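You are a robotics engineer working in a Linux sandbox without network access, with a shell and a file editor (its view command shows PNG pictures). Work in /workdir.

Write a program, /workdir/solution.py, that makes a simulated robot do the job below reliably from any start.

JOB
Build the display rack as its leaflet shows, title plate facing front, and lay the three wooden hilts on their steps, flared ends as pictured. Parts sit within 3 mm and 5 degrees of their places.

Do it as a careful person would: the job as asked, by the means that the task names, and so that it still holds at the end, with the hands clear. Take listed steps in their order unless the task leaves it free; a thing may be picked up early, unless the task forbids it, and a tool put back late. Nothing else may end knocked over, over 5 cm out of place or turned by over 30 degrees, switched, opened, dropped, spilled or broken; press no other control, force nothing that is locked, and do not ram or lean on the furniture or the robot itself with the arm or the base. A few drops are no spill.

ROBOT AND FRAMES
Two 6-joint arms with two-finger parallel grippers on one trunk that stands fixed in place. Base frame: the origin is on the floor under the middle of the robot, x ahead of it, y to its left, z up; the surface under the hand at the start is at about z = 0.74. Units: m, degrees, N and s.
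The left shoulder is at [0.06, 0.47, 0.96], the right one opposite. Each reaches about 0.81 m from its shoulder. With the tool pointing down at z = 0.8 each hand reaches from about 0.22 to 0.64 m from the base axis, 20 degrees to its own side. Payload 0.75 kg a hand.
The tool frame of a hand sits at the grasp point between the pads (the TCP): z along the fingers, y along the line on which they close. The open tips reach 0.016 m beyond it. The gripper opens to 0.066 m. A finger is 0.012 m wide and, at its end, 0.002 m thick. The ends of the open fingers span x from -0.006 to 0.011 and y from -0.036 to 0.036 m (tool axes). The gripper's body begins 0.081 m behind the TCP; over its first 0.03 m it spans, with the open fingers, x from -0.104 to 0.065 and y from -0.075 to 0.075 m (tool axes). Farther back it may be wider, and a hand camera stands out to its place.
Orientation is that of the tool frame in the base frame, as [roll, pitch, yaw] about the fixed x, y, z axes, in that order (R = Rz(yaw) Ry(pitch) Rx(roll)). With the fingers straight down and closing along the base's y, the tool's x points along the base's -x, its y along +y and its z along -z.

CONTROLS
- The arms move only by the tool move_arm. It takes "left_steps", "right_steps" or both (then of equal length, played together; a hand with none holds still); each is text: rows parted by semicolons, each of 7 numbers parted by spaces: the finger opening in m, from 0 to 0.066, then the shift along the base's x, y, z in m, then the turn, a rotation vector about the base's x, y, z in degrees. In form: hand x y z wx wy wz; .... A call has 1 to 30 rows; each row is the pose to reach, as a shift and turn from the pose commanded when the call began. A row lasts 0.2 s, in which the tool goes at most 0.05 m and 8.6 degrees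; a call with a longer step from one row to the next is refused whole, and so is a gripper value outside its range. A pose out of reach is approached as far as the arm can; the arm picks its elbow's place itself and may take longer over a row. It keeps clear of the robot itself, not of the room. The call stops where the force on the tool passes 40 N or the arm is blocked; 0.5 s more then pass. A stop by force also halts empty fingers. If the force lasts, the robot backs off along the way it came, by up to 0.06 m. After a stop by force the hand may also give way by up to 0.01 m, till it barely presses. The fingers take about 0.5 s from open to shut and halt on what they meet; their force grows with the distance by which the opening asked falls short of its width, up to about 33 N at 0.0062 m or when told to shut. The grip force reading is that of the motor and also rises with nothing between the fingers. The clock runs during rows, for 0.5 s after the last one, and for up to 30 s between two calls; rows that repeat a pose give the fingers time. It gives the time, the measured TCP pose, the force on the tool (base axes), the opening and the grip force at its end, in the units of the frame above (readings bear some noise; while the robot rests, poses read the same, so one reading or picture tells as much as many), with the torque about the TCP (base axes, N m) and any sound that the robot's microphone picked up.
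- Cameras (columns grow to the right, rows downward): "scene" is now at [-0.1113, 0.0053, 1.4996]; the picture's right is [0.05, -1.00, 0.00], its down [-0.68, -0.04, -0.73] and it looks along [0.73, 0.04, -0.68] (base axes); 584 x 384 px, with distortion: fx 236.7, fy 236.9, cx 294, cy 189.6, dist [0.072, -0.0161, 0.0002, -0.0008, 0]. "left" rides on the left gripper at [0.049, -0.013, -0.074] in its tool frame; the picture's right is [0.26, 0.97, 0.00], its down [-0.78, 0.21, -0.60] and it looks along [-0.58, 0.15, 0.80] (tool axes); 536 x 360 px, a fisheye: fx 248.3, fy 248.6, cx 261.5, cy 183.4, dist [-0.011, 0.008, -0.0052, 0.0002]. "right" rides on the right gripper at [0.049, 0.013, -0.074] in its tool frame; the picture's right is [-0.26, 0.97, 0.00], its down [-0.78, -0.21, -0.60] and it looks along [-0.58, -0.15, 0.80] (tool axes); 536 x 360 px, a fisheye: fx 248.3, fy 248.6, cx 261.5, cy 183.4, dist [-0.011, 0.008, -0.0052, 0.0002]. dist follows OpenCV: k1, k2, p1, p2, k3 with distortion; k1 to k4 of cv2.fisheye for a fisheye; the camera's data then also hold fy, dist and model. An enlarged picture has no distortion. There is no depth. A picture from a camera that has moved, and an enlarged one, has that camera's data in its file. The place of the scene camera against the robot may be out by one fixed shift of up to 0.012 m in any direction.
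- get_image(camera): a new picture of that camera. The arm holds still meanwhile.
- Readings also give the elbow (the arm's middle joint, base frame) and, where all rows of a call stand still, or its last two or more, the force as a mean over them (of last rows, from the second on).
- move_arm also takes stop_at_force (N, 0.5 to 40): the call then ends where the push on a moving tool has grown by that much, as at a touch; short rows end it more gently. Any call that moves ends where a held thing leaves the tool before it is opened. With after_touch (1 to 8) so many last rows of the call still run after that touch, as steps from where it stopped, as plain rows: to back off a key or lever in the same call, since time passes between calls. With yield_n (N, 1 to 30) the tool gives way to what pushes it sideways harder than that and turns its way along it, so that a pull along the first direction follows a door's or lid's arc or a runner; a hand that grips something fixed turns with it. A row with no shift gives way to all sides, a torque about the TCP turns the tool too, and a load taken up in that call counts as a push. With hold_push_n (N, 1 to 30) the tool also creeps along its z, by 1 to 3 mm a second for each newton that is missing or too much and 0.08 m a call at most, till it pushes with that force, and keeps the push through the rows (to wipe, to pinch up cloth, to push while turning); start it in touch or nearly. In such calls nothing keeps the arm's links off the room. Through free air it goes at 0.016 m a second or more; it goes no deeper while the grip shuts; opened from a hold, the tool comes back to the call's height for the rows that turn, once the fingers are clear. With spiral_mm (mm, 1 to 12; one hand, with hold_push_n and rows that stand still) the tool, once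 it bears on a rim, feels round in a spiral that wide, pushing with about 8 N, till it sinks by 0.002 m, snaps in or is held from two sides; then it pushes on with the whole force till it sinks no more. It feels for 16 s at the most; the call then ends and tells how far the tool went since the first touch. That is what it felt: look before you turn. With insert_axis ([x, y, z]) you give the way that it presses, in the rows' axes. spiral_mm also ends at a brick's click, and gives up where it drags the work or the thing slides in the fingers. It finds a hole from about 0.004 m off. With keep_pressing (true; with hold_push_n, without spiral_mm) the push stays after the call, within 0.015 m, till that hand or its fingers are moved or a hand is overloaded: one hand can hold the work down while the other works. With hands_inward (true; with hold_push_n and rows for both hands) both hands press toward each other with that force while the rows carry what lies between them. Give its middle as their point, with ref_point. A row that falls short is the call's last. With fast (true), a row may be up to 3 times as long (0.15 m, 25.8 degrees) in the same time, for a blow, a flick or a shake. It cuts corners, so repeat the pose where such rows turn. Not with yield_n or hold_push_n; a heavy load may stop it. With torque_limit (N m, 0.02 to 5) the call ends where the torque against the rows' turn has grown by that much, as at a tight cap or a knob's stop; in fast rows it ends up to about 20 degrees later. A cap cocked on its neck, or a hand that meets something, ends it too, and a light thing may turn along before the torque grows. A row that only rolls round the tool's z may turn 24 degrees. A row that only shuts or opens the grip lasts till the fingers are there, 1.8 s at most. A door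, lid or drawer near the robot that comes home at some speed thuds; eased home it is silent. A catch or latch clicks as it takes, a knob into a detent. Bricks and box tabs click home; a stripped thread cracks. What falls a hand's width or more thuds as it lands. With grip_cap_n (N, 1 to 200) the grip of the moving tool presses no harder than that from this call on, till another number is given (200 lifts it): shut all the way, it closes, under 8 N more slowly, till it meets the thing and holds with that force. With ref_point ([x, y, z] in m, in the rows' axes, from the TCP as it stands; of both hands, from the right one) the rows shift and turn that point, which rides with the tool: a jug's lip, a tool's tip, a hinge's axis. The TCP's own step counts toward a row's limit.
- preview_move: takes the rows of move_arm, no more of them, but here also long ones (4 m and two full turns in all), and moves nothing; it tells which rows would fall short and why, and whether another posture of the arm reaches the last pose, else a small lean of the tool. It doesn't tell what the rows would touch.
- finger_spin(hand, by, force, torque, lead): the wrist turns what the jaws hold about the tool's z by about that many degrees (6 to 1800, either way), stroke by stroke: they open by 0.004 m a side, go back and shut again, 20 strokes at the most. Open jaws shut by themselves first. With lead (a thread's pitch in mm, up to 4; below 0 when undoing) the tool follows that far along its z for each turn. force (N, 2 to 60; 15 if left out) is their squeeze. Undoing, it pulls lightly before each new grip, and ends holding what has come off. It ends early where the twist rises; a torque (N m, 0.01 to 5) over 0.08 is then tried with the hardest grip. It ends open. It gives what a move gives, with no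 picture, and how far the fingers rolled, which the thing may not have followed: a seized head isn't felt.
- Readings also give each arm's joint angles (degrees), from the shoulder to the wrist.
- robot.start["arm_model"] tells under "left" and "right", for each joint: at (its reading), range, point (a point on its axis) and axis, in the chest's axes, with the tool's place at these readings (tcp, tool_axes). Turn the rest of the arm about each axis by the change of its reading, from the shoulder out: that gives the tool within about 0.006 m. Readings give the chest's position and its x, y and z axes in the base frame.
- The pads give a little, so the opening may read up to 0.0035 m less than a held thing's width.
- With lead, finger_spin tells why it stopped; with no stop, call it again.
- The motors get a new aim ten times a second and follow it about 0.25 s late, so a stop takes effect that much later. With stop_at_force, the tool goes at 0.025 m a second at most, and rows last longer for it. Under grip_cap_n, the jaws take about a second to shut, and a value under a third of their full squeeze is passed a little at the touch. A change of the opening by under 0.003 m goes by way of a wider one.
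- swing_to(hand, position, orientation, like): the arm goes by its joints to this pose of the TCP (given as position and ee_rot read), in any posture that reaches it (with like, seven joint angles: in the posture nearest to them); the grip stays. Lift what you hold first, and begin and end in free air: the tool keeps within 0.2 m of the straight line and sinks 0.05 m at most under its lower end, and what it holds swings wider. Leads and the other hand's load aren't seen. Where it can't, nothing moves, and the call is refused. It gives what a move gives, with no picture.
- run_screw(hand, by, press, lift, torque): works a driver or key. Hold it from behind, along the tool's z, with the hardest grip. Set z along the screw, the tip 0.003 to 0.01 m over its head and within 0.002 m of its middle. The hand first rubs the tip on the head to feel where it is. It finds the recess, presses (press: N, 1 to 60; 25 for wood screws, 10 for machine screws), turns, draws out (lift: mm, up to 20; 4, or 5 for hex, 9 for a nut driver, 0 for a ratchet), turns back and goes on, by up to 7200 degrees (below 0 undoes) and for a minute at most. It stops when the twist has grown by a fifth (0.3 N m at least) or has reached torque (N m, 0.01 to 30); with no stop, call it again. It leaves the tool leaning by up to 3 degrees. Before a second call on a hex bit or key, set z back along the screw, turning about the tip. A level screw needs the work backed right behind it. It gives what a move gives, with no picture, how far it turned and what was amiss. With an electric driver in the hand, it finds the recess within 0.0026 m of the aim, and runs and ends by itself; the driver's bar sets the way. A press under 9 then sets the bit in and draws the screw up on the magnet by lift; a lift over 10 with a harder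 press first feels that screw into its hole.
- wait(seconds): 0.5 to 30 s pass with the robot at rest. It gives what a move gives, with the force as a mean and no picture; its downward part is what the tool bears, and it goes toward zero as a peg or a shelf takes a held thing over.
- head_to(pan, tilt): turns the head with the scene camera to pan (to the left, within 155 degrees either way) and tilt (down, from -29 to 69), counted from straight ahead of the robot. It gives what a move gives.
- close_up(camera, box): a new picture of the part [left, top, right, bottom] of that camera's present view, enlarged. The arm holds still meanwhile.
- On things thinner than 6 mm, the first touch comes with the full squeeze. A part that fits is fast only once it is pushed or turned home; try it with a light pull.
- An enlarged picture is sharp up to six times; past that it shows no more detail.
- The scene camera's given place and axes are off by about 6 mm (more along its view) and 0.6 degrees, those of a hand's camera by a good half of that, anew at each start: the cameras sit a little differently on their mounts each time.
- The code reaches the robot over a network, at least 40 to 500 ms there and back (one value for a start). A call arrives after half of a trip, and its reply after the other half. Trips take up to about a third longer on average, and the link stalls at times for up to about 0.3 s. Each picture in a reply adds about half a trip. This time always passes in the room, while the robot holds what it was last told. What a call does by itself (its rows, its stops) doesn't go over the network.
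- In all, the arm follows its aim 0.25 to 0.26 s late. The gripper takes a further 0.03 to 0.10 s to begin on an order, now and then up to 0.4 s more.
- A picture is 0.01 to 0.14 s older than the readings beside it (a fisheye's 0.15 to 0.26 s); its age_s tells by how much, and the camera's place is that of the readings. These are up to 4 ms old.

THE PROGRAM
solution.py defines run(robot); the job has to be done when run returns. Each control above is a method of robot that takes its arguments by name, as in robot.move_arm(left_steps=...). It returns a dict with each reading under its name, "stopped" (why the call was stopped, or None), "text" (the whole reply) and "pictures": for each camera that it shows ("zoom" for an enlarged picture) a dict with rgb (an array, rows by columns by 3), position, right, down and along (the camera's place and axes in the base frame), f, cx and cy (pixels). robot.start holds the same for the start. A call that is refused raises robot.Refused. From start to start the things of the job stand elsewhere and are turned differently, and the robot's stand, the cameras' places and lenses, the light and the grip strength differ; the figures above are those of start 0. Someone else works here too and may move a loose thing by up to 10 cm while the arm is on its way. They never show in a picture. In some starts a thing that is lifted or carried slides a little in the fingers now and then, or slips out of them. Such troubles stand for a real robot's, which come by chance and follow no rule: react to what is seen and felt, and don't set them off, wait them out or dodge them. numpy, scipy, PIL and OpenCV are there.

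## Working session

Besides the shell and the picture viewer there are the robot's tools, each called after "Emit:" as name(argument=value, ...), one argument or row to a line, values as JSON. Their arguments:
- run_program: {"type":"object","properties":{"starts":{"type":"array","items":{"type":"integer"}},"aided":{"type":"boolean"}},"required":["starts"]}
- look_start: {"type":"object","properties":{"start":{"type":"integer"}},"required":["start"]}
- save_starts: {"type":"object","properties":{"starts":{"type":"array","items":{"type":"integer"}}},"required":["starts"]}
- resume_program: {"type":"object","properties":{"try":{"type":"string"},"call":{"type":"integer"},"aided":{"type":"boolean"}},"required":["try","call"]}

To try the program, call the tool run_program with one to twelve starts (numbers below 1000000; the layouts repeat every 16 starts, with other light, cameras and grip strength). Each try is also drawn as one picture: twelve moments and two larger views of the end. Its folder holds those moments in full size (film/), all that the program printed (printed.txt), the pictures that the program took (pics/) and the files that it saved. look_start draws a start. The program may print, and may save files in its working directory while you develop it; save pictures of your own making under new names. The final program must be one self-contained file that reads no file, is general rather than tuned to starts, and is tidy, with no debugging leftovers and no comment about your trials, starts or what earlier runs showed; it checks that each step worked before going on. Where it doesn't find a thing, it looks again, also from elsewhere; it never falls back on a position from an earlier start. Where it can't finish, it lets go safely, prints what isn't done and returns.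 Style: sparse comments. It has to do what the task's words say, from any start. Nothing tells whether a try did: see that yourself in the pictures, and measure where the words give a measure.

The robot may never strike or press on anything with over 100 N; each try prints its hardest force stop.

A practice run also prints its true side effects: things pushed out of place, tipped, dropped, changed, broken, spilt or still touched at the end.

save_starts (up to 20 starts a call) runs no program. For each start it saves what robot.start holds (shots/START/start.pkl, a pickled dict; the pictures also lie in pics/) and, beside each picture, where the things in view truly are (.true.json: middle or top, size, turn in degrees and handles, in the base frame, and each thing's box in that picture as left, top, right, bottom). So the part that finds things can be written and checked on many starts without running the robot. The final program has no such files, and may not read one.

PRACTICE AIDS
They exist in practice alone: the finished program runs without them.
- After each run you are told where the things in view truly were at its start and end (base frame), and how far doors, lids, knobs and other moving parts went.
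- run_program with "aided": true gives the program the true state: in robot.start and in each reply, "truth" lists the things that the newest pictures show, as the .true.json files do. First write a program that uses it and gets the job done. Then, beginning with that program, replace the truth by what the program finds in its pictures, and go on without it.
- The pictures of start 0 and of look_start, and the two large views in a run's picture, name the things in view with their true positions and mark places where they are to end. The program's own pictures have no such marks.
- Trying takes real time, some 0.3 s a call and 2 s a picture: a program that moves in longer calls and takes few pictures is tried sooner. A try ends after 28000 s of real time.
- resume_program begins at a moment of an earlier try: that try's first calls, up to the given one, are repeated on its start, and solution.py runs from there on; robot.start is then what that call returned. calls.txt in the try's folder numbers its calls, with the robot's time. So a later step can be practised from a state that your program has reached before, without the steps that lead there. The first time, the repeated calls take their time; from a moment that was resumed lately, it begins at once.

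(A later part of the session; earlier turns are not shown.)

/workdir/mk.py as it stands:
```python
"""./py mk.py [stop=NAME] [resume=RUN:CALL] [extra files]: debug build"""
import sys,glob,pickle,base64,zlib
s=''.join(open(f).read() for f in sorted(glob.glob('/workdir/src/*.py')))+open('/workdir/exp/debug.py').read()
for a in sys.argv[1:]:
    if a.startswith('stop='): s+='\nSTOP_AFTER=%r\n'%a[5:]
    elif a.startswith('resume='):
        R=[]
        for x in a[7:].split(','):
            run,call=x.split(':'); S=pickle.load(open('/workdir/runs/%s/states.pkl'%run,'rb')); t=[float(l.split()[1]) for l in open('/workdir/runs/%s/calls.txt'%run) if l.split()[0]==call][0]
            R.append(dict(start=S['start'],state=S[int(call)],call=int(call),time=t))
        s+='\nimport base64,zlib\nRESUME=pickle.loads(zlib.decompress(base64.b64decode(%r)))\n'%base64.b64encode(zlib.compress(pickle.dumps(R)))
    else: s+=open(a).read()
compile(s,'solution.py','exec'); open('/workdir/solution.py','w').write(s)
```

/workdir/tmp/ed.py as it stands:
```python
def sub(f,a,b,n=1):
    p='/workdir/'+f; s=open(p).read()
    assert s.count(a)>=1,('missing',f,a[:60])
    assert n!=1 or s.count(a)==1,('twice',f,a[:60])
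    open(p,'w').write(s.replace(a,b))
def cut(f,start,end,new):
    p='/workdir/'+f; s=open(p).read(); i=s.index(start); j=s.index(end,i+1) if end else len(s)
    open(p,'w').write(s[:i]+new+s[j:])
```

```bash
cd /workdir && cat exp/debug.py && cat tmp/sim.py && ls runs | tail -12
```

```text
import pickle, time, traceback
np.set_printoptions(precision=2,suppress=True,linewidth=220)
RESUME=None; STOP_AFTER=None
LOG=[]; STATES={}; OUT=open('trace.txt','w')
def say(*a): print(*a,file=OUT,flush=True)
class Wrap:
    def __init__(s,r,n=0): s.r=r; s.start=r.start; s.Refused=r.Refused; s.n=n; s.t=0; s.pic=0
    def __getattr__(s,n):
        def f(**k):
            o=getattr(s.r,n)(**k); s.n+=1; s.t=o.get('time',s.t); s.last=o
            LOG.append((s.n,n,k,{a:b for a,b in o.items() if a not in('pictures','text')}))
            snd=[l for l in o['text'].split('\n') if 'sound' in l.lower() or 'hear' in l.lower()]
            if snd: say('   SOUND',s.n,snd)
            return o
        return f
def overlay(view,marks,gain=1.3):
    im=np.ascontiguousarray((255*(view.rgb/255.)**(1/gain)).astype(np.uint8)[...,::-1])
    for m in marks:
        uv=view.project(apply(m.thing.world,m.P)); sup=getattr(m,'support',np.zeros(len(m)))
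        for p,s in zip(uv,sup): cv2.circle(im,(int(p[0]*16),int(p[1]*16)),11,(0,255,0) if s>0.4 else (0,0,255),-1,cv2.LINE_AA,4)
    return im
def mmdeg(d): return np.r_[d[:3]*1000,np.degrees(d[3:])].round(1)
def diff(A,B): return np.r_[(B-A)[:3,3]*1000,np.degrees(logr(B[:3,:3]@A[:3,:3].T))]
def toolinfo(T): z=T[:3,2]; return 'tilt %2.0f az %4.0f camz %.1f'%(between(z,-EZ),np.degrees(np.arctan2(z[1],z[0])),(T@nominal_mount(1))[2,2])
def patch(cls):
    def deco(f):
        old=getattr(cls,f.__name__); setattr(cls,f.__name__,lambda self,*a,**k:f(old,self,*a,**k))
    return deco
@patch(Job)
def look(old,self,arm,parts=(),hosts=()):
    t=time.process_time(); before=[p.world@pose(p.kind.centre) for p in parts]; rel=[p.T for p in parts]; hb=[h.world for h in hosts]; c0=arm.camera.T
    fit=old(self,arm,parts,hosts); n=self.robot.n
    s='  look %d %s q%.2f/%d cam %s'%(n,arm.name[0],*fit.quality(),mmdeg(offset(c0,arm.camera.T)))
    for p,T in zip(parts,rel): C=pose(p.kind.centre); s+=' | %s %.2f/%d %s'%(p.name,p.merit,fit.quality(p)[1],mmdeg(offset(T@C,p.T@C)))
    for h,T in zip(hosts,hb): s+=' | host %.2f/%d %s'%(*fit.quality(h),diff(T,h.world)[:3].round(1))
    say(s,'%.1fs'%(time.process_time()-t)); cv2.imwrite('o_%04d.jpg'%n,overlay(fit.views[0],fit.marks),[1,88])
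    return fit
@patch(Job)
def close_on(old,self,arm,part,grasp):
    T=part.world@grasp.T; say(' close_on',self.robot.n,arm.name,part.name,toolinfo(T),'at',(apply(grasp.T,[0.003,0,0.013])*1000).round(),'w',grasp.width,'centre',(part.centre*1000).round(1))
    try: old(self,arm,part,grasp)
    finally: say('   closed',self.robot.n,'width %.1f'%arm.width,'off',diff(T,arm.tool.world))
@patch(Job)
def set_in(old,self,arm,goal):
    T=arm.tool_for(goal.world); q=arm.solve(T,0); self.goal=goal; self.pushes=0; self.tries=0
    say(' set_in',self.robot.n,goal.name,arm.name,toolinfo(T),None if q is None else np.degrees(q).round()); part=arm.held
    old(self,arm,goal); say('   result',diff(goal.world,part.world),'merit %.2f'%part.merit)
    SUM.append('%d/%d'%(self.pushes,self.tries))
@patch(Arm)
def inch(old,self,point,targets,way):
    j=JOB[0]; g=j.goal; due=old(self,point,targets,way); N=lambda p:g.error(shifted(g.world,p-apply(g.world,g.nose)))
    e=g.error(self.held.world); ew=N(targets[-1]); ed=N(due); h=ew[0]-g.depth
    j.pushes+=len(targets)>1; j.tries+=abs(h-4.5)<0.01
    say('   %s %d h %.1f->%.1f aim %s plan %s err %s rot %s F %s'%('PUSH' if h<0 else 'inch',j.robot.n,h,e[0]-g.depth,ew[1].round(1),(ed[1]-ew[1]).round(1),(e[1]-ew[1]).round(2),diff(g.world,self.held.world)[3:].round(1),np.round(j.robot.last[self.name+'_contact_force'])))
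    return due
@patch(Job)
def press_home(old,self,arm,goal):
    r=old(self,arm,goal); say('   home',self.robot.n,r,diff(goal.world,arm.held.world),'w %.1f'%arm.width); return r
@patch(Job)
def slide_home(old,self,arm,goal):
    r=old(self,arm,goal); say('   home',self.robot.n,r,diff(goal.world,arm.held.world),'w %.1f'%arm.width); return r
@patch(Job)
def hand_over(old,self,giver,X,grasp): say(' hand_over',self.robot.n,(X[:3,3]*1000).round(),toolinfo(giver.tool_for(X))); SUM.append('H'); old(self,giver,X,grasp)
@patch(Job)
def put_down(old,self,*a): say(' put_down',self.robot.n); SUM.append('PUT'); old(self,*a)
@patch(Job)
def search(old,self,kind): say(' search',self.robot.n,kind.name); SUM.append('SEARCH'); old(self,kind)
@patch(Job)
def sight(old,self,arm,part):
    r=old(self,arm,part)
    if not r: say('   NOT AS EXPECTED',part.merit); SUM.append('moved')
    return r
@patch(Job)
def recover(old,self,*a): say(' RECOVER',self.robot.n,traceback.format_exc().strip().split('\n')[-1],[a.width for a in self.arms.values()]); SUM.append('T'); old(self,*a)
@patch(Bench)
def hunt(old,self,*a,**k):
    n=len(self.parts); t=time.process_time(); old(self,*a,**k)
    say('  hunt %.1fs'%(time.process_time()-t),k,[(p.name,round(p.merit,2),(p.centre*1000).round().astype(int).tolist(),round(between(p.world[:3,2],EZ))) for p in self.parts[n:]])
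ARM=('base','mount','error','doubt','told','bias','way','aim','q','opening','width','mount_quality')
def snapshot(j):
    b=j.bench; fr=[None,b.plinth,j.arms[1].camera,j.arms[-1].camera]+b.parts
    return dict(parts=[(p.name,p.T,fr.index(p.parent),p.placed,getattr(p,'play',None)) for p in b.parts],plinth=b.plinth.T,head=(b.head.T,b.head.cov),
        whole=dict(f=b.whole.f[0],fy=b.whole.f[1],cx=b.whole.c[0],cy=b.whole.c[1],model=b.whole.model,dist=b.whole.k,shape=b.whole.rgb.shape),
        arms={s:({k:copy.deepcopy(getattr(a,k)) for k in ARM},a.tool.T,fr.index(a.held)) for s,a in j.arms.items()},goals=[fr.index(g.part) if g.part in fr else 0 for g in j.goals])
def restore(j,st):
    b=j.bench; K={k.name:k for k in b.kinds}; b.parts=[Part(K[p[0]],p[1],FLAT) for p in st['parts']]; fr=[None,b.plinth,j.arms[1].camera,j.arms[-1].camera]+b.parts
    for p,d in zip(b.parts,st['parts']): p.parent,p.placed,p.play,p.merit=fr[d[2]],d[3],d[4],0.8
    b.plinth.T=st['plinth']; b.head=Frame(st['head'][0]); b.head.cov=st['head'][1]; b.whole=View(dict(st['whole'],rgb=np.zeros(st['whole']['shape'],np.uint8)),b.head)
    for s,(d,T,h) in st['arms'].items():
        a=j.arms[s]; a.__dict__.update(d); a.tool.T=T; a.held=fr[h]; a.place(a.q)
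        for sd,f in zip(SIDES,a.fingers): f.T=at(0,sd*a.width/2,0)
    for g,i in zip(j.goals,st['goals']): g.part=fr[i]
@patch(Job)
def advance(old,self,goal):
    STATES[self.robot.n]=dict(snapshot(self),time=self.robot.t); pickle.dump(STATES,open('states.pkl','wb')); say('-- state',self.robot.n,goal.name,'t=%.0f'%self.robot.t); old(self,goal)
class Done(BaseException): pass
@patch(Job)
def achieve(old,self,goal):
    if goal.part: return
    SUM.clear(); say('=====',goal.name,self.robot.n)
    try: old(self,goal)
    finally: ALL.append('%s: %s'%(goal.name.replace(' saddle of step ','').replace('right','R').replace('left','L'),' '.join(SUM)))
    if STOP_AFTER and goal.name==STOP_AFTER: raise Done
SUM=[]; ALL=[]; JOB=[]
@patch(Job)
def __init__(old,self,robot):
    if RESUME:
        keep=Arm.anchor,Arm.calibrate; Arm.anchor=lambda s:None; Arm.calibrate=lambda s,v:None; robot.start=RESUME['start']
    old(self,robot); JOB.append(self)
    if RESUME: Arm.anchor,Arm.calibrate=keep; restore(self,RESUME['state']); self.get_bearings=lambda:None
_run=run
def run(robot):
    global RESUME
    if RESUME: RESUME=min(RESUME,key=lambda r:abs(r['time']-robot.start['time']))
    robot=Wrap(robot,RESUME['call'] if RESUME else 0); t=time.time(); robot.t=robot.start['time']
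    st=dict(robot.start); st['pictures']={k:dict(p,rgb=np.zeros((8,8,3),np.uint8)) for k,p in st.get('pictures',{}).items()}; STATES['start']=RESUME['start'] if RESUME else st
    try: _run(robot)
    except Done: pass
    except Exception: say(traceback.format_exc()); print(traceback.format_exc()[-900:])
    finally:
        pickle.dump(LOG,open('log.pkl','wb')); print(' | '.join(ALL)); print('calls',robot.n,'sim %.0f real %.0f cpu %.0f'%(robot.t,time.time()-t,time.process_time()))
        if JOB: pickle.dump([(p.name,p.centre,p.world) for p in JOB[0].bench.parts],open('end.pkl','wb'))
"""kinematic dry run of the job on the true layouts, no vision"""
from dev import *
import time
def truth(n):
    d=json.load(open('shots/%d/pics/000_scene.true.json'%(n%16))); return d['things'] if isinstance(d,dict) else d
def toolinfo(T):
    z=T[:3,2]; return 'tilt %2.0f az %4.0f camz %.1f'%(between(z,-EZ),np.degrees(np.arctan2(z[1],z[0])),(T@nominal_mount(1))[2,2])
class Fake:
    def __init__(s,n):
        s.start=pickle.load(open('shots/%d/start.pkl'%n,'rb')); s.t=0; s.calls=0; s.looks=0; s.worst=[]
        s.ch={k:Chain(s.start['arm_model'][k],s.start['chest position']) for k in ('left','right')}
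        s.q={k:np.radians(np.array(s.start[k+'_joint angles'])[JOINTS]) for k in s.ch}; s.w={k:0.066 for k in s.ch}; s.catch={k:0 for k in s.ch}
    def reply(s):
        r={'stopped':None,'time':s.t}; s.calls+=1
        for k in s.ch:
            T=s.ch[k].fk(s.q[k]); r[k+'_position']=T[:3,3]; r[k+'_ee_rot']=Rotation.from_matrix(T[:3,:3]).as_euler('xyz',degrees=True)
            r[k+'_joint angles']=np.degrees(np.insert(s.q[k],2,0)); r[k+'_grip_width']=max(s.w[k],s.catch[k]); r[k+'_contact_force']=np.zeros(3)
        return r
    def swing_to(s,**k): return s.reply()
    def move_arm(s,**k):
        for side in s.ch:
            if side+'_steps' in k:
                A=s.ch[side].fk(s.q[side]); rows=[np.array(r.split(),float) for r in k[side+'_steps'].split(';')]; s.t+=0.2*len(rows)+0.8
                for r in rows:
                    T=pose(A[:3,3]+r[1:4],rotv(np.radians(r[4:]))@A[:3,:3]); q=min(s.ch[side].solutions(T,-0.01),key=lambda q:np.abs(q-s.q[side]).sum(),default=None); s.w[side]=r[0]
                    if q is None or np.abs(q-s.q[side]).max()>0.8: print('   !! row unreachable/jump',side,None if q is None else np.degrees(q-s.q[side]))
                    if q is not None: s.q[side]=q
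        return s.reply()
Arm.calibrate=lambda s,v:None
Arm.lead=lambda s,q,w:s.bias+1e-9*np.asarray(w)
class F: views=[None]
def look(self,arm,parts=(),hosts=()):
    self.robot.t+=0.5; self.robot.looks=getattr(self.robot,'looks',0)+1
    for p in parts:
        p.merit=0.8
        g=getattr(self,'seating',None)
        if g is not None and g.firm and p.parent is not None and g.error(p.world)[0]<0: p.T=inv(p.parent.world)@shifted(p.world,g.way*g.error(p.world)[0]*MM)
    return F
Job.look=look
def search(s,k):
    p=PUT.pop(); LINE.append('PUT %s'%(p.centre*1000).round()); s.bench.parts.append(Part(k,shifted(p.world,-EZ*(p.shape.points@p.world[2,:3]+p.world[2,3]).min()),FLAT))
PUT=[]; _put=Job.put_down
def put(s,arm,g): p=arm.held; _put(s,arm,g); search(s,p.kind) if not PUT.append(p) else 0
Job.put_down=put
Job.search=search
_close=Job.close_on
def close_on(self,arm,part,grasp):
    self.robot.catch[arm.name]=(grasp.width-1)*MM; _close(self,arm,part,grasp)
    LINE.append('%s[%s w%.0f p%s]'%(arm.name[0].upper(),toolinfo(arm.tool.world),grasp.width,(apply(grasp.T,[0.003,0,0.013])*1000).round().astype(int)))
Job.close_on=close_on
_set=Job.set_in
def set_in(self,arm,goal):
    g=Grasp(inv(arm.held.world)@arm.tool.world,arm.width+1); T=goal.world@g.T; q=arm.solve(T,0)
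    LINE.append('-> %s bend %.2f wrist %.2f room %.1f'%(toolinfo(T),q[2]-.2,q[4],self.obstacles(arm).clearance(arm.hand(T,g.opening-4))*1000))
    self.seating=goal; _set(self,arm,goal); self.seating=None
Job.set_in=set_in
def build(n):
    r=Fake(n); j=Job(r); tr=truth(n); U=min([t['centre'] for t in tr if t['name']=='stepped upright'],key=lambda c:c[1]); O=np.array([U[0]-0.0575,U[1]-0.215,0.752])
    K={k.name:k for k in j.bench.kinds}
    def add(name,R,c): k=K[name]; j.bench.parts.append(Part(k,pose(c-R@k.centre,R),FLAT))
    for t in tr:
        c=np.array(t['centre'])-O; n=t['name']; R=rot(EZ,t['yaw']+90)
        if n=='stepped upright': add('upright',np.eye(3),c)
        if n=='hilt saddle': add('saddle',R@rot(EX if t['tilt']>80 else EY,t['tilt']),c)
        if n=='locking peg': add('peg',R,c)
        if n=='oak tie rail': add('rail',rot(EZ,t['yaw']),c)
        if 'wooden hilt' in n: add(n.replace('wooden ',''),rot(EZ,t['yaw'])@rot(EY,90),c)
    for k in j.bench.kinds:
        if j.bench.missing(k) and k.homes: j.bench.parts.append(Part(k,k.homes[0],FLAT))
    for a in j.arms.values(): a.follow([a.rest])
    for a in j.arms.values(): a.base=pose(-O); a.place(a.q)
    return j
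if __name__=='__main__':
  for n in map(int,sys.argv[1:]):
    j=build(n); print('== layout',n)
    for g in j.goals:
        LINE=[]; t=time.time(); t0=j.robot.t
        try: j.achieve(g)
        except Trouble as e: print('FAILED',e,LINE); break
        if g.name==os.environ.get('STOP'): j.goals[:]=j.goals[:j.goals.index(g)+1]
        print('%-16s %4.1fs %3.0f'%(g.name.replace(' of step','')[:16],time.time()-t,j.robot.t-t0),' '.join(LINE),flush=True)
    print('sim',j.robot.t,'calls',j.robot.calls,'looks',j.robot.looks)
015_start30
015_start31
016_start32
016_start33
016_start36
016_start38
017_start32
017_start33
017_start36
017_start38
018_start33
018_start36
```

```bash
cd /workdir && (STOP=rail timeout 550 ./py tmp/sim.py 0 1 2 3 4 5 6 7 > tmp/s0.txt 2>&1 & STOP=rail timeout 550 ./py tmp/sim.py 8 9 10 11 12 13 14 15 > tmp/s1.txt 2>&1; wait); cut -c1-260 tmp/s0.txt tmp/s1.txt | grep -v upright | head -80
```

```text
== layout 0
rail             11.7s  82 R[tilt 30 az   58 camz -0.4 w24 p[28  0  0]] -> tilt 30 az   90 camz -0.4 bend 0.75 wrist 1.00 room 10.2 R[tilt 30 az   90 camz -0.4 w24 p[-104    0    0]] -> tilt 30 az   90 camz -0.4 bend 0.79 wrist 0.99 room 17.5
sim 157.3 calls 88 looks 35
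== layout 1
rail             10.6s  88 R[tilt 30 az  -44 camz -0.4 w24 p[-42   0   0]] -> tilt 30 az   90 camz -0.4 bend 1.01 wrist 0.94 room 22.7 R[tilt 15 az   90 camz -0.6 w24 p[-104    0    0]] -> tilt 15 az   90 camz -0.6 bend 0.76 wrist 1.15 room 13.2
sim 172.7 calls 91 looks 35
== layout 2
rail              9.7s  90 R[tilt  0 az   94 camz -0.8 w24 p[42  0  0]] -> tilt  0 az   90 camz -0.8 bend 0.90 wrist 1.24 room 12.2 R[tilt  0 az  152 camz -0.8 w24 p[-42   0   0]] -> tilt  0 az   90 camz -0.8 bend 0.98 wrist 1.20 room 3.5
sim 217.9 calls 105 looks 39
== layout 3
rail             18.8s  82 R[tilt 45 az   86 camz -0.2 w24 p[-60   0   0]] -> tilt 45 az   90 camz -0.2 bend 0.44 wrist 1.18 room 30.0 R[tilt 60 az   90 camz 0.1 w24 p[-104    0    0]] -> tilt 60 az   90 camz 0.1 bend 0.48 wrist 1.14 room 16.1
sim 208.09999999999997 calls 102 looks 39
== layout 4
rail              7.1s  83 R[tilt 30 az   90 camz -0.4 w24 p[-78   0   0]] -> tilt 30 az   90 camz -0.4 bend 0.71 wrist 1.01 room 5.5 R[tilt 15 az   90 camz -0.6 w24 p[-28   0   0]] -> tilt 15 az   90 camz -0.6 bend 0.61 wrist 1.22 room 1.4
sim 209.29999999999995 calls 103 looks 39
== layout 5
rail              5.1s  85 R[tilt 30 az   90 camz -0.4 w24 p[-78   0   0]] -> tilt 30 az   90 camz -0.4 bend 0.94 wrist 0.95 room 5.5 R[tilt  0 az -106 camz -0.8 w24 p[-42   0   0]] -> tilt  0 az  -90 camz -0.8 bend 0.66 wrist 1.36 room 3.5
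sim 217.89999999999992 calls 105 looks 39
== layout 6
rail              6.2s  91 R[tilt 30 az   90 camz -0.4 w24 p[28  0  0]] -> tilt 30 az   90 camz -0.4 bend 1.04 wrist 0.85 room 10.2 L[tilt  0 az -104 camz -0.8 w24 p[104   0   0]] -> tilt  0 az  -90 camz -0.8 bend 1.13 wrist 1.13 room 6.7
sim 177.1 calls 91 looks 35
== layout 7
rail              4.1s  83 R[tilt 30 az   90 camz -0.4 w24 p[-78   0   0]] -> tilt 30 az   90 camz -0.4 bend 0.71 wrist 1.01 room 5.5 R[tilt 15 az   90 camz -0.6 w24 p[-28   0   0]] -> tilt 15 az   90 camz -0.6 bend 0.61 wrist 1.22 room 1.4
sim 209.49999999999994 calls 103 looks 39
== layout 8
rail             11.9s  80 R[tilt 30 az   90 camz -0.4 w24 p[28  0  0]] -> tilt 30 az   90 camz -0.4 bend 0.75 wrist 1.00 room 10.2 R[tilt 30 az   90 camz -0.4 w24 p[-104    0    0]] -> tilt 30 az   90 camz -0.4 bend 0.79 wrist 0.99 room 17.5
sim 165.7 calls 90 looks 35
== layout 9
rail: no hand gets at the rail
rail: no hand gets at the rail
rail: no hand gets at the rail
rail: no hand gets at the rail
rail: no hand gets at the rail
rail: no hand gets at the rail
rail: no hand gets at the rail
FAILED the rail isn't in place []
sim 129.40000000000003 calls 57 looks 18
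== layout 10
rail             10.6s  89 R[tilt 15 az  -56 camz -0.6 w24 p[-28   0   0]] -> tilt 15 az   90 camz -0.6 bend 0.72 wrist 1.17 room 6.7 R[tilt 15 az   90 camz -0.6 w24 p[-104    0    0]] -> tilt 15 az   90 camz -0.6 bend 0.76 wrist 1.15 room 13.3
sim 174.29999999999998 calls 91 looks 35
== layout 11
rail              9.4s  81 R[tilt 30 az   63 camz -0.4 w24 p[-104    0    0]] -> tilt 30 az   90 camz -0.4 bend 0.71 wrist 1.09 room 30.0 R[tilt 45 az   90 camz -0.2 w24 p[-104    0    0]] -> tilt 45 az   90 camz -0.2 bend 0.62 wrist 1.01 room 15.9
sim 166.9 calls 90 looks 35
== layout 12
rail             10.8s  88 R[tilt 30 az  -25 camz -0.4 w24 p[-28   0   0]] -> tilt 30 az   90 camz -0.4 bend 1.13 wrist 0.92 room 10.2 R[tilt 15 az   90 camz -0.6 w24 p[-28   0   0]] -> tilt 15 az   90 camz -0.6 bend 0.61 wrist 1.21 room 1.4
sim 214.69999999999996 calls 103 looks 39
== layout 13
rail              5.0s  86 R[tilt 15 az    3 camz -0.6 w24 p[-28   0   0]] -> tilt 15 az   90 camz -0.6 bend 0.72 wrist 1.17 room 6.7 R[tilt 15 az   90 camz -0.6 w24 p[-104    0    0]] -> tilt 15 az   90 camz -0.6 bend 0.76 wrist 1.15 room 13.3
sim 171.1 calls 90 looks 35
== layout 14
rail              4.9s  86 R[tilt 15 az   18 camz -0.6 w24 p[-28   0   0]] -> tilt 15 az   90 camz -0.6 bend 0.95 wrist 1.08 room 6.6 R[tilt 15 az   90 camz -0.6 w24 p[-28   0   0]] -> tilt 15 az   90 camz -0.6 bend 0.61 wrist 1.21 room 1.3
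sim 212.29999999999995 calls 103 looks 39
== layout 15
rail              4.3s  81 R[tilt 30 az   90 camz -0.4 w24 p[28  0  0]] -> tilt 30 az   90 camz -0.4 bend 0.59 wrist 1.12 room 10.3 R[tilt 30 az   90 camz -0.4 w24 p[-104    0    0]] -> tilt 30 az   90 camz -0.4 bend 0.63 wrist 1.11 room 17.5
sim 199.49999999999994 calls 101 looks 39
```

```bash
cd /workdir && grep -n "state" runs/017_start3{2,6,8}/trace.txt | grep rail | head -20; head -c 600 runs/017_start38/calls.txt; ls runs/017_start38 | grep -v "^o_"; ls runs/017_start38/film
```

```text
runs/017_start32/trace.txt:55:-- state 95 rail t=202
runs/017_start32/trace.txt:61:-- state 108 rail t=232
runs/017_start32/trace.txt:123:-- state 196 rail t=337
runs/017_start32/trace.txt:190:-- state 298 rail t=454
runs/017_start32/trace.txt:196:-- state 309 rail t=485
runs/017_start32/trace.txt:214:-- state 334 rail t=520
runs/017_start32/trace.txt:220:-- state 343 rail t=532
runs/017_start32/trace.txt:284:-- state 432 rail t=636
runs/017_start36/trace.txt:81:-- state 139 rail t=310
runs/017_start36/trace.txt:87:-- state 152 rail t=343
runs/017_start36/trace.txt:149:-- state 240 rail t=472
runs/017_start36/trace.txt:216:-- state 342 rail t=617
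runs/017_start36/trace.txt:222:-- state 353 rail t=652
runs/017_start36/trace.txt:286:-- state 443 rail t=779
runs/017_start36/trace.txt:355:-- state 550 rail t=929
runs/017_start36/trace.txt:361:-- state 559 rail t=944
runs/017_start38/trace.txt:90:-- state 147 rail t=293
runs/017_start38/trace.txt:96:-- state 159 rail t=325
runs/017_start38/trace.txt:162:-- state 251 rail t=455
runs/017_start38/trace.txt:232:-- state 356 rail t=606
1 1.8 s swing_to
2 3.0 s swing_to
3 9.6 s move_arm
4 12.4 s move_arm
5 13.8 s head_to
6 14.0 s get_image
7 15.3 s close_up
8 15.7 s close_up
9 16.0 s close_up
10 16.4 s close_up
11 16.8 s close_up
12 17.1 s close_up
13 52.2 s move_arm
14 52.5 s get_image
15 58.8 s move_arm
16 59.0 s get_image
17 67.7 s move_arm
18 68.8 s move_arm
19 69.0 s get_image
20 77.8 s move_arm
21 82.1 s move_arm
22 82.3 s get_image
23 89.3 s move_arm
24 89.5 s get_image
25 98.9 s move_arm
26 99.8 s move_arm
27 100.1 s get_image
28 107.9 s move_arm
29 118.0 s move_arm
30 120.2 s move_arm
31 120.5 s get_image
32 125.0 s calls.txt
end.pkl
film
film.png
log.pkl
pics
printed.txt
solution.py
states.pkl
trace.txt
00_0s.png
01_78s.png
02_118s.png
03_166s.png
04_233s.png
05_304s.png
06_422s.png
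07_520s.png
08_743s.png
09_1048s.png
10_1168s.png
11_1328s.png
```

View /workdir/start0/pics/000_scene.png

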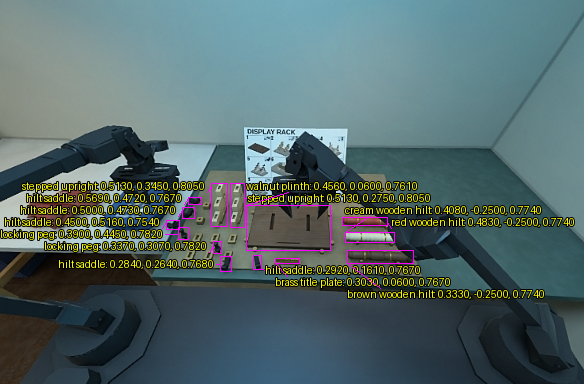

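```bash
cd /workdir && python3 - <<'E'
import sys; sys.path.insert(0,'tmp')
from ed import *
sub('exp/debug.py',"SUM.append('T'); old(self,*a)","SUM.append('T'); NT.append(1); (len(NT)>MAXT) and stop_now(); old(self,*a)")
sub('exp/debug.py',"RESUME=None; STOP_AFTER=None","RESUME=None; STOP_AFTER=None; MAXT=99; NT=[]\ndef stop_now(): raise Done")
sub('mk.py',"    elif a.startswith('resume='):","    elif a.startswith('maxt='): s+='\\nMAXT=%s\\n'%a[5:]\n    elif a.startswith('resume='):")
E
./py mk.py stop=rail maxt=0 resume=017_start38:147,017_start36:139,017_start32:95; ls -la solution.py
```

```text
-rw-r--r-- 1 agent agent 161405 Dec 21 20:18 solution.py
```

Emit:
resume_program(
  try="017_start32",
  call=95,
)

```text
start 32: the program ran to its end; ended at 447 s after 165 calls; force stops 0; side effects: rack rail is still touched; picture: runs/019_start32/film.png
truly, at the start (base frame, m): stepped upright middle [0.513, 0.275, 0.805], turned -90.0 degrees; stepped upright middle [0.513, 0.345, 0.805], turned -90.0 degrees; oak tie rail middle [0.606, -0.305, 0.759], turned -122.0 degrees; locking peg middle [0.337, 0.307, 0.782], turned -107.0 degrees; locking peg middle [0.39, 0.445, 0.782], turned -73.0 degrees; hilt saddle middle [0.284, 0.264, 0.768], turned 83.0 degrees; hilt saddle middle [0.292, 0.161, 0.767], turned -70.0 degrees; hilt saddle middle [0.45, 0.516, 0.754], turned 179.0 degrees; hilt saddle middle [0.649, 0.289, 0.767], turned -85.0 degrees; hilt saddle middle [0.569, 0.472, 0.767], turned 2.0 degrees; hilt saddle middle [0.5, 0.473, 0.767], turned 60.0 degrees; brass title plate middle [0.303, 0.06, 0.767], turned -90.0 degrees; cream wooden hilt middle [0.408, -0.25, 0.774], turned -90.0 degrees; red wooden hilt middle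 [0.483, -0.25, 0.774], turned -90.0 degrees; brown wooden hilt middle [0.333, -0.25, 0.774], turned -90.0 degrees; walnut plinth middle [0.455, 0.06, 0.761], turned -90.0 degrees
truly, at the end (base frame, m): stepped upright middle [0.469, 0.131, 0.808], turned -90.0 degrees; stepped upright middle [0.464, -0.105, 0.817], turned -82.0 degrees; oak tie rail middle [0.517, -0.162, 0.817], turned -84.0 degrees; locking peg middle [0.338, 0.308, 0.782], turned -107.0 degrees; locking peg middle [0.391, 0.446, 0.782], turned -73.0 degrees; hilt saddle middle [0.284, 0.265, 0.768], turned 83.0 degrees; hilt saddle middle [0.293, 0.162, 0.767], turned -70.0 degrees; hilt saddle middle [0.45, 0.516, 0.754], turned 179.0 degrees; hilt saddle middle [0.65, 0.29, 0.767], turned -85.0 degrees; hilt saddle middle [0.57, 0.473, 0.767], turned 2.0 degrees; hilt saddle middle [0.501, 0.474, 0.767], turned 59.0 degrees; brass title plate middle [0.304, 0.061, 0.767], turned -90.0 degrees; cream wooden hilt middle [0.409, -0.249, 0.774], turned -90.0 degrees; red wooden hilt middle [0.484, -0.249, 0.774], turned -90.0 degrees; brown wooden hilt middle [0.334, -0.249, 0.774], turned -90.0 degrees; display rack project board middle [0.539, 0.051, 0.756], turned -90.0 degrees
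rail: the rail doesn't go in
rail: moved moved 1/1 0/0 T
calls 260 sim 447 real 652 cpu 83
```

```bash
cd /workdir; cut -c1-230 runs/019_start32/trace.txt; ls runs/019_start32 | head -80 | tr '\n' ' '
```

```text
===== rail 95
-- state 95 rail t=201
  look 99 r q0.51/109 cam [-0.2 -0.1  0.8  0.  -0.  -0. ] | rail 0.51/109 [ 0.2  5.8 -3.5 -1.5 -1.7  0.2] 0.9s
  hunt 0.2s {'thorough': True, 'enough': np.float64(0.6676837250574311)} []
   NOT AS EXPECTED 0.6476837250574311
-- state 99 rail t=217
  look 101 r q0.75/311 cam [-2.   7.9 -1.4 -1.8 -0.2 -0.3] | rail 0.78/184 [ 0.3 -8.2  1.7  2.2 -2.8  0.7] 1.4s
   NOT AS EXPECTED 0.777641751195119
-- state 101 rail t=222
  look 103 r q0.84/234 cam [ 1.4 -1.5 -0.8  0.2  0.  -0.4] | rail 0.89/130 [ 0.3  0.1 -0.5  0.4 -1.1 -0.2] 0.9s
  look 105 r q0.82/208 cam [-1.6 -0.1  0.3  0.  -0.2 -0. ] | rail 0.84/137 [-0.   0.7  0.5 -0.2  0.3  0. ] 0.7s
 close_on 105 right rail tilt 16 az   62 camz -0.6 at [-42.   0.   0.] w 24 centre [ 150.2 -364.     6. ]
   closed 109 width 22.7 off [ 1.13 -0.32  0.99 -0.25 -0.15  0.06]
  look 112 r q0.74/281 cam [ 0.1 -1.6  1.7 -0.1 -0.3 -0.2] | rail 0.78/125 [-1.2  0.9  1.2 -0.4  0.   0.1] 0.7s
-- state 112 rail t=235
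 set_in 112 rail right tilt 15 az   92 camz -0.6 [ 40.  59.  39.  11.  72. -56.]
  look 114 r q0.65/391 cam [ 1.7  0.1 -1.3  0.1  0.3 -0.1] | rail 0.71/125 [-0.3  0.1  0.5 -0.3  0.2 -0.1] | host 0.59/54 [ 0.2  0.1 -0.2] | host 0.71/20 [-0.1  0.   0.3] 1.5s
  look 117 r q0.64/404 cam [-2.4 -0.4  2.8  0.1 -0.1 -0.4] | rail 0.70/121 [-0.  -0.  -0.1  0.3  0.1 -0. ] | host 0.73/41 [-0.2 -0.1 -0.3] | host 0.70/16 [-0.   0.   0.4] 1.2s
   inch 118 h 4.5->3.0 aim [0.8 0.  0. ] plan [-0.  0. -0.] err [2.62 0.   3.03] rot [-0.4 -0.2  0.3] F [10.  4. -3.]
   inch 119 h 2.0->1.8 aim [0.2 0.  0. ] plan [-0.  0. -0.] err [0.95 0.   1.85] rot [-0.4 -0.2  0.3] F [11.  5. -3.]
   PUSH 120 h -4.0->-2.7 aim [0. 0. 0.] plan [-0.1  0.   0.1] err [0.8  0.   0.54] rot [-0.2 -0.9  0.3] F [6. 2. 0.]
   PUSH 121 h -6.5->-5.0 aim [0. 0. 0.] plan [-0.2  0.   0.2] err [-0.23  0.    0.09] rot [-0.1 -1.2  0.3] F [ 5.  3. -0.]
   PUSH 122 h -9.0->-7.7 aim [0. 0. 0.] plan [-0.  0.  0.] err [ 0.35  0.   -1.2 ] rot [-0.1 -1.2  0.3] F [-8. -5.  1.]
   PUSH 123 h -12.0->-10.6 aim [0. 0. 0.] plan [0. 0. 0.] err [ 0.58  0.   -1.09] rot [-0.  -1.2  0.2] F [-9. -6.  0.]
  look 124 r q0.66/389 cam [-0.6 -0.5  0.6  0.   0.1 -0.1] | rail 0.75/117 [-0.  -0.  -0.   0.3  0.  -0. ] | host 0.78/48 [ 0.1 -0.  -0.3] | host 0.83/18 [-0.   0.   0.1] 1.2s
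  look 126 r q0.71/344 cam [-1.3  0.5 -0.1  0.2  0.5  0.2] | rail 0.75/100 [-0.2  0.6  0.5  0.1 -0.6  0.7] | host 0.82/46 [ 0.3 -0.   0.6] | host 0.86/18 [-0.   0.   0.2] 1.3s
  look 128 r q0.66/334 cam [-1.   0.2 -0.4  0.1  0.3 -0. ] | rail 0.63/100 [-1.   2.1  1.   0.4 -0.9  3. ] | host 0.81/42 [ 0.4 -0.1  0.3] | host 0.79/14 [0.  0.  0.1] 1.4s
  look 130 r q0.65/352 cam [-0.7 -0.2  0.2  0.1  0.1  0.1] | rail 0.65/125 [-0.1  1.4 -0.4 -0.7 -1.6  3.1] | host 0.70/48 [0.2 0.  0.3] | host 0.82/11 [0.  0.  0.1] 1.3s
  look 132 r q0.64/359 cam [-1.2  0.1 -0.6 -0.1  0.4 -0.2] | rail 0.68/131 [-0.5  1.1  0.4 -0.4 -1.3  2.2] | host 0.55/42 [ 0.2 -0.  -0.3] | host 0.64/9 [ 0.3 -0.   0.1] 1.4s
  look 134 r q0.66/351 cam [ 0.2  0.5  0.1  0.  -0.2  0.1] | rail 0.68/135 [-0.5  1.2  0.8 -0.  -1.4  2.1] | host 0.63/37 [-0.1  0.1 -0.3] | host 0.70/6 [ 0.2 -0.   0.1] 1.5s
  look 136 r q0.66/333 cam [-0.2  0.3  0.1  0.  -0.1  0.1] | rail 0.67/139 [-0.4  1.1  0.9 -0.1 -1.1  1.7] | host 0.63/37 [ 0.   0.  -0.1] | host 0.74/5 [ 0.2 -0.   0. ] 1.5s
  look 138 r q0.66/318 cam [-0.4 -0.   0.1 -0.  -0.   0.1] | rail 0.65/143 [-0.3  1.1  1.2 -0.4 -1.5  1.5] | host 0.66/33 [-0.1 -0.  -0.3] | host 0.00/0 [0. 0. 0.] 1.5s
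  look 140 r q0.71/312 cam [-0.3 -0.  -0.1  0.   0.   0.1] | rail 0.70/146 [-0.2  1.4  2.2 -0.8 -2.8  1.9] | host 0.72/30 [ 0.1 -0.1 -0.2] | host 0.00/0 [0. 0. 0.] 1.1s
  look 142 r q0.70/310 cam [-0.3  0.1  0.   0.   0.1  0. ] | rail 0.70/152 [-0.4  1.4  2.3 -0.8 -2.7  2. ] | host 0.73/27 [ 0.  -0.  -0.1] | host 0.00/0 [0. 0. 0.] 1.0s
  look 144 r q0.72/302 cam [-0.1  0.2 -0.3  0.1  0.1 -0. ] | rail 0.72/154 [-0.5  1.4  2.4 -0.9 -3.   2.1] | host 0.79/22 [ 0. -0. -0.] | host 0.00/0 [0. 0. 0.] 1.2s
  look 146 r q0.72/290 cam [-0.2  0.2 -0.5  0.1 -0.1 -0.1] | rail 0.71/155 [-0.7  1.5  2.  -0.6 -2.6  2.4] | host 0.89/18 [ 0.1 -0.  -0. ] | host 0.00/0 [0. 0. 0.] 1.1s
   home 147 True [  9.48 -81.02  -1.94  -2.39   1.25   0.92] w 31.5
  look 150 r q0.64/323 cam [ 0.9  0.1  0.   0.4 -0.  -0.1] | rail 0.60/152 [ 0.3  5.1 -3.6 -1.1 -4.1  1.2] | host 0.89/24 [0.1 0.1 0.4] | host 0.00/0 [0. 0. 0.] 0.8s
   result [  4.35 -81.03  -6.02   1.98   0.27   2.03] merit 0.60
-- state 150 rail t=296
  look 152 r q0.67/399 cam [-0.8  2.5 -1.  -0.   0.4  0.2] | rail 0.78/77 [ 0.1  1.4 -1.4  0.1 -2.7  0.1] 1.1s
  look 154 r q0.65/359 cam [-1.1 -2.6  0.5  0.3  0.1 -0. ] | rail 0.64/104 [ 0.4 -0.1  1.1 -0.2  1.1 -0.1] 1.5s
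 close_on 154 right rail tilt 35 az   93 camz -0.3 at [-28.   0.   0.] w 24 centre [  64.7 -148.1   58.3]
   closed 158 width 23.1 off [ 1.15 -0.6   0.14 -0.21  0.07 -0.01]
  look 159 r q0.66/301 cam [-0.4 -0.8  0.7  0.1  0.   0.1] | rail 0.65/94 [-0.8  0.8  1.3 -0.9 -0.5  0. ] 0.8s
-- state 159 rail t=310
 set_in 159 rail right tilt 30 az   92 camz -0.4 [ 36.  53.  55.  29.  55. -70.]
  look 160 r q0.67/298 cam [-0.1  0.   0.   0.   0.   0. ] | rail 0.64/91 [-0.   0.1  0.3 -0.1 -0.1  0.1] | host 0.88/49 [ 0.  -0.5  0.1] | host 0.00/0 [0. 0. 0.] 1.1s
  look 162 r q0.60/280 cam [ 0.2 -0.4 -0.6 -0.2  0.  -0.1] | rail 0.52/90 [-0.1  0.8  0.7  0.1 -1.3  1.8] | host 0.81/46 [ 0.1 -0.2  0.3] | host 0.78/6 [-0.  -0.  -0.6] 1.2s
  look 164 r q0.63/275 cam [ 0.4 -0.3  0.5  0.1 -0.1 -0. ] | rail 0.52/92 [ 1.3 -0.1 -0.2  0.8 -0.3  0.7] | host 0.80/47 [ 0.  -0.2 -0.2] | host 0.64/6 [-0.   0.   0.3] 0.9s
  look 166 r q0.63/265 cam [-0.1  0.   0.3  0.1  0.  -0. ] | rail 0.51/90 [ 0.1 -0.3 -0.5  0.4  0.4 -0.1] | host 0.76/49 [0.1 0.1 0.2] | host 0.66/6 [-0.   0.   0.3] 1.4s
  look 168 r q0.61/264 cam [ 0.   0.   0.2  0.  -0.  -0. ] | rail 0.45/92 [ 0.5 -0.3 -0.8  0.3  1.3 -0.4] | host 0.72/49 [-0.1  0.3  0.4] | host 0.91/6 [-0.1  0.   0.2] 1.0s
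  look 170 r q0.59/278 cam [ 0.1  0.1  0.1  0.1  0.  -0. ] | rail 0.42/100 [ 0.1 -0.6 -0.9  0.3  1.4 -0.7] | host 0.72/52 [0.1 0.3 0.5] | host 0.85/7 [-0.  0. -0.] 1.1s
  look 172 r q0.56/280 cam [ 0.2  0.1  0.4  0.  -0.  -0.1] | rail 0.38/103 [ 0.1 -0.6 -0.7  0.5  0.8 -0.5] | host 0.70/54 [0.2 0.  0.1] | host 0.77/6 [ 0.  -0.  -0.2] 0.8s
  look 174 r q0.55/296 cam [-0.2 -0.3  0.1  0.  -0.  -0.1] | rail 0.36/111 [ 0.9 -0.4 -0.6  0.2  0.7 -0.5] | host 0.69/57 [ 0.1 -0.   0.3] | host 0.56/6 [ 0.  -0.  -0.3] 1.2s
  look 176 r q0.57/295 cam [-0.2  0.1 -0.2 -0.   0.  -0. ] | rail 0.41/109 [ 0.7 -0.3 -0.3  0.2  0.5 -0.4] | host 0.67/58 [ 0.1  0.1 -0.1] | host 0.83/6 [ 0.  -0.  -0.2] 1.2s
  look 178 r q0.55/289 cam [-0.   0.1  0.1  0.   0.  -0. ] | rail 0.39/108 [-0.4 -0.1  0.1 -0.1 -0.4 -0.1] | host 0.66/59 [ 0.  0. -0.] | host 0.00/0 [0. 0. 0.] 1.3s
  look 180 r q0.56/291 cam [-0.1 -0.1  0.1  0.   0.  -0. ] | rail 0.41/109 [ 1.1 -0.1 -0.3  0.2  0.4 -0. ] | host 0.66/61 [0.1 0.  0.1] | host 0.92/3 [ 0.  -0.  -0.1] 1.4s
  look 182 r q0.57/290 cam [-0.   0.1  0.   0.1 -0.  -0. ] | rail 0.40/107 [-1.   0.  -0.1 -0.1  0.1  0.1] | host 0.67/62 [-0.   0.2 -0. ] | host 0.93/4 [0.  0.  0.1] 0.8s
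   home 183 True [  8.53 -55.58  -7.98  -2.61   1.16  -0.3 ] w 23.5
  look 187 r q0.69/402 cam [-0.9 -0.9  1.3  0.1 -0.1  0. ] | rail 0.58/73 [-0.   7.  -1.7 -0.7 -2.7  0.7] | host 0.79/111 [-1.2 -0.5 -0.9] | host 0.77/31 [-0.   0.   0.2] 0.9s
   result [  2.65 -55.25  -8.55  -0.4    0.51   0.84] merit 0.58
-- state 187 rail t=358
  look 189 r q0.68/416 cam [ 0.9  0.7  0.7 -0.   0.1  0.1] | rail 0.66/93 [ 4.7  0.9  3.  -1.  -3.6  0.6] 0.8s
  look 191 r q0.62/390 cam [-0.6 -0.  -2.6  0.2  0.1  0.1] | rail 0.61/103 [ 0.2  0.2  0.4 -0.2 -0.2  0.1] 0.9s
 close_on 191 right rail tilt 34 az   91 camz -0.3 at [-42.   0.   0.] w 24 centre [  62.6 -117.9   60.3]
   closed 195 width 22.8 off [ 0.35  1.2   0.05 -0.05 -0.27  0.24]
  look 198 r q0.37/115 cam [-0.1  1.3 -0.  -0.   0.1  0. ] | rail 0.36/115 [-0.2  0.  -5.2 -0.   4.2 -0.9] 2.0s
-- state 198 rail t=371
 set_in 198 rail right tilt 35 az   91 camz -0.3 [ 34.  50.  62.  36.  51. -78.]
  look 200 r q0.40/149 cam [-0.1 -0.1  0.2 -0.1 -0.1 -0. ] | rail 0.50/119 [-0.3 -2.8  0.7  0.4  0.6 -2.6] | host 0.04/25 [-0.1 -0.  -0.1] | host 0.00/5 [0. 0. 0.] 2.2s
  look 203 r q0.48/393 cam [-0.4 -3.9 -0.2 -1.  -0.  -0.4] | rail 0.52/120 [ 0.3 -0.3 -0.2 -0.4  1.5 -0.9] | host 0.02/41 [ 0.  -0.  -0.2] | host 0.00/2 [ 0. -0. -0.] 2.8s
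  look 206 r q0.49/408 cam [ 0.2 -0.7 -0.2 -0.1 -0.  -0.1] | rail 0.53/122 [ 1.3  0.1 -0.  -0.1  0.2  0. ] | host 0.06/38 [ 0.  -0.  -0.3] | host 0.01/6 [-0.  0.  0.] 2.0s
   inch 207 h 4.5->6.0 aim [ 0.   0.  -0.8] plan [-0.  0.  0.] err [ 0.99  0.   -0.26] rot [-0.5  0.  -0.4] F [-10.  -5.  -1.]
   inch 208 h 2.0->5.4 aim [ 0.   0.  -0.2] plan [-0.  0. -0.] err [ 1.4  0.  -1.1] rot [-0.6  0.2 -0.6] F [-9. -6.  0.]
   PUSH 209 h -4.0->3.3 aim [0. 0. 0.] plan [ 0.  0. -0.] err [ 3.65  0.   -0.89] rot [-0.8  0.  -0.7] F [-11.  -9.   2.]
  look 212 r q0.48/413 cam [-0.1 -0.8  0.2 -0.1 -0.  -0.1] | rail 0.52/126 [ 0.1  0.2 -0.8 -0.1  1.4  0.2] | host 0.09/41 [ 0.2 -0.  -0. ] | host 0.06/2 [-0.  0.  0.] 1.3s
   inch 213 h 4.5->4.9 aim [ 0.   0.  -0.8] plan [ 0.2  0.  -0.2] err [1.08 0.   0.04] rot [-1.1  0.  -0.1] F [-8. -3.  0.]
   inch 214 h 2.0->4.4 aim [ 0.   0.  -0.2] plan [-0.  0.  0.] err [ 1.55  0.   -0.93] rot [-1.3  0.1 -0.2] F [-8. -4. -1.]
   PUSH 215 h -4.0->2.6 aim [0. 0. 0.] plan [ 0.   0.  -0.1] err [ 3.37  0.   -1.62] rot [-1.4 -0.2 -0.4] F [-0. -5.  2.]
  look 218 r q0.47/414 cam [-0.2 -0.7 -0.2 -0.2 -0.  -0.1] | rail 0.49/128 [ 0.   0.  -0.2 -0.4  0.4 -0.1] | host 0.07/37 [-0.1 -0.  -0.3] | host 0.00/1 [0. 0. 0.] 1.0s
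   inch 219 h 4.5->5.4 aim [ 0.   0.  -0.8] plan [ 0.2  0.  -0.1] err [ 1.3   0.   -1.15] rot [-0.5 -0.  -0.6] F [-7. -3. -1.]
   inch 220 h 2.0->4.6 aim [ 0.   0.  -0.2] plan [ 0.1  0.  -0.1] err [ 1.61  0.   -1.61] rot [-0.5 -0.  -0.7] F [-6. -3. -0.]
  look 223 r q0.49/410 cam [-0.4 -0.4  0.3 -0.1  0.  -0.1] | rail 0.52/125 [-0.3 -0.1 -0.1  0.2  0.2 -0.1] | host 0.12/35 [-0.1 -0.  -0.1] | host 0.00/0 [0. 0. 0.] 0.9s
   inch 224 h 4.5->6.0 aim [ 0.   0.  -0.8] plan [-0.  0.  0.] err [1.3  0.   0.53] rot [-0.3 -0.1 -0.3] F [-9. -4.  1.]
   inch 225 h 2.0->4.6 aim [ 0.   0.  -0.2] plan [-0.  0.  0.] err [1.64 0.   0.07] rot [-0.3 -0.3 -0.3] F [-3. -3.  1.]
   PUSH 226 h -4.0->3.8 aim [0. 0. 0.] plan [-0.  0. -0.] err [ 4.1   0.   -2.14] rot [-0.5 -0.8 -0.6] F [ 3. -3.  2.]
  look 229 r q0.41/166 cam [ 0.  -0.2  0.   0.   0.  -0. ] | rail 0.51/124 [-0.8 -0.2 -0.5  0.2 -0.   0.1] | host 0.08/40 [ 0.1 -0.   0.1] | host 0.00/2 [0. 0. 0.] 1.0s
   inch 230 h 4.5->6.0 aim [ 0.   0.  -0.8] plan [0. 0. 0.] err [ 1.05  0.   -0.72] rot [0.1 0.5 0.1] F [-9. -3.  0.]
   inch 231 h 2.0->5.0 aim [ 0.   0.  -0.2] plan [-0.  0.  0.] err [ 1.58  0.   -1.11] rot [-0.1  0.5  0.1] F [-9. -4.  0.]
   PUSH 232 h -4.0->3.5 aim [0. 0. 0.] plan [-0.  0. -0.] err [ 3.03  0.   -1.9 ] rot [-0.5  0.6 -0.1] F [-10.  -8.   1.]
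  look 235 r q0.48/414 cam [-0.2 -0.9 -0.  -0.2 -0.  -0.1] | rail 0.51/125 [-0.6  0.1  0.2 -0.3  0.3 -0.2] | host 0.14/37 [ 0.   0.  -0.1] | host 0.00/2 [0. 0. 0.] 1.0s
   inch 236 h 4.5->6.2 aim [ 0.   0.  -0.8] plan [ 0.  0. -0.] err [ 2.1   0.   -0.43] rot [-0.2 -0.4 -0.4] F [-8. -4.  1.]
   inch 237 h 2.0->4.9 aim [ 0.   0.  -0.2] plan [ 0.  0. -0.] err [ 2.35  0.   -1.01] rot [-0.3 -0.3 -0.6] F [-8. -4.  0.]
  look 240 r q0.48/414 cam [-0.3 -0.5 -0.1 -0.   0.  -0. ] | rail 0.51/126 [-0.7  0.   0.  -0.   0.2 -0.1] | host 0.15/37 [0.  0.  0.2] | host 0.00/2 [0. 0. 0.] 0.9s
   inch 241 h 4.5->6.0 aim [ 0.   0.  -0.8] plan [-0.  0.  0.] err [ 0.94  0.   -0.95] rot [-0.  -0.2 -0. ] F [-8. -4.  1.]
   inch 242 h 2.0->5.2 aim [ 0.   0.  -0.2] plan [ 0.  0. -0.] err [ 1.47  0.   -1.61] rot [-0.2 -0.1 -0.2] F [-7. -5.  1.]
  look 245 r q0.41/165 cam [-0.3 -0.3  0.2  0.   0.  -0. ] | rail 0.51/124 [-0.6 -0.2 -0.5  0.5 -0.3  0.3] | host 0.13/39 [ 0.1 -0.1 -0.5] | host 0.00/2 [0. 0. 0.] 1.0s
   inch 246 h 4.5->6.6 aim [ 0.   0.  -0.8] plan [ 0.  0. -0.] err [-0.33  0.   -0.36] rot [-0.   1.1 -0.2] F [-9. -4.  1.]
   inch 247 h 2.0->5.1 aim [ 0.   0.  -0.2] plan [-0.  0.  0.] err [ 1.98  0.   -1.15] rot [-0.2  1.  -0.3] F [-10.  -5.   1.]
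  look 250 r q0.40/165 cam [-0.   0.   0.3 -0.   0.   0. ] | rail 0.50/126 [ 0.5  0.1  0.4 -0.1  0.7 -0.5] | host 0.09/38 [ 0.  -0.  -0.5] | host 0.00/1 [0. 0. 0.] 1.4s
  look 253 r q0.47/413 cam [-0.1 -0.8 -0.   0.   0.  -0.1] | rail 0.48/128 [ 0.7  0.1 -0.1 -0.1  0.2 -0. ] | host 0.16/37 [ 0.2 -0.   0.1] | host 0.00/1 [0. 0. 0.] 1.4s
   inch 254 h 4.5->4.4 aim [ 0.   0.  -0.8] plan [ 0.4  0.  -0.4] err [ 1.05  0.   -1.33] rot [-0.4  0.4 -0.3] F [-8. -5.  0.]
   inch 255 h 2.0->3.5 aim [ 0.   0.  -0.2] plan [ 0.3  0.  -0.4] err [ 1.86  0.   -1.83] rot [-0.6  0.4 -0.4] F [-9. -6.  0.]
  look 258 r q0.40/167 cam [ 0.  -0.1  0.4 -0.  -0.  -0. ] | rail 0.47/127 [ 0.1 -0.4 -0.7 -0.   0.3 -0.1] | host 0.17/38 [0.  0.  0.4] | host 0.00/2 [0. 0. 0.] 1.3s
   inch 259 h 4.5->5.3 aim [ 0.   0.  -0.8] plan [ 0.4  0.  -0.5] err [ 0.96  0.   -1.9 ] rot [-0.1  0.1 -0.3] F [-8. -4.  0.]
   inch 260 h 2.0->3.6 aim [ 0.   0.  -0.2] plan [ 0.4  0.  -0.4] err [ 1.41  0.   -2.14] rot [-0.3  0.2 -0.4] F [-8. -5. -1.]
 RECOVER 260 <run_path>.Trouble: the rail doesn't go in [22.9, 28.099999999999998]
calls.txt end.pkl film film.png log.pkl o_0099.jpg o_0101.jpg o_0103.jpg o_0105.jpg o_0112.jpg o_0114.jpg o_0117.jpg o_0124.jpg o_0126.jpg o_0128.jpg o_0130.jpg o_0132.jpg o_0134.jpg o_0136.jpg o_0138.jpg o_0140.jpg o_0142.jpg o_0144.jpg o_0146.jpg o_0150.jpg o_0152.jpg o_0154.jpg o_0159.jpg o_0160.jpg o_0162.jpg o_0164.jpg o_0166.jpg o_0168.jpg o_0170.jpg o_0172.jpg o_0174.jpg o_0176.jpg o_0178.jpg o_0180.jpg o_0182.jpg o_0187.jpg o_0189.jpg o_0191.jpg o_0198.jpg o_0200.jpg o_0203.jpg o_0206.jpg o_0212.jpg o_0218.jpg o_0223.jpg o_0229.jpg o_0235.jpg o_0240.jpg o_0245.jpg o_0250.jpg o_0253.jpg o_0258.jpg pics printed.txt solution.py states.pkl trace.txt 
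```

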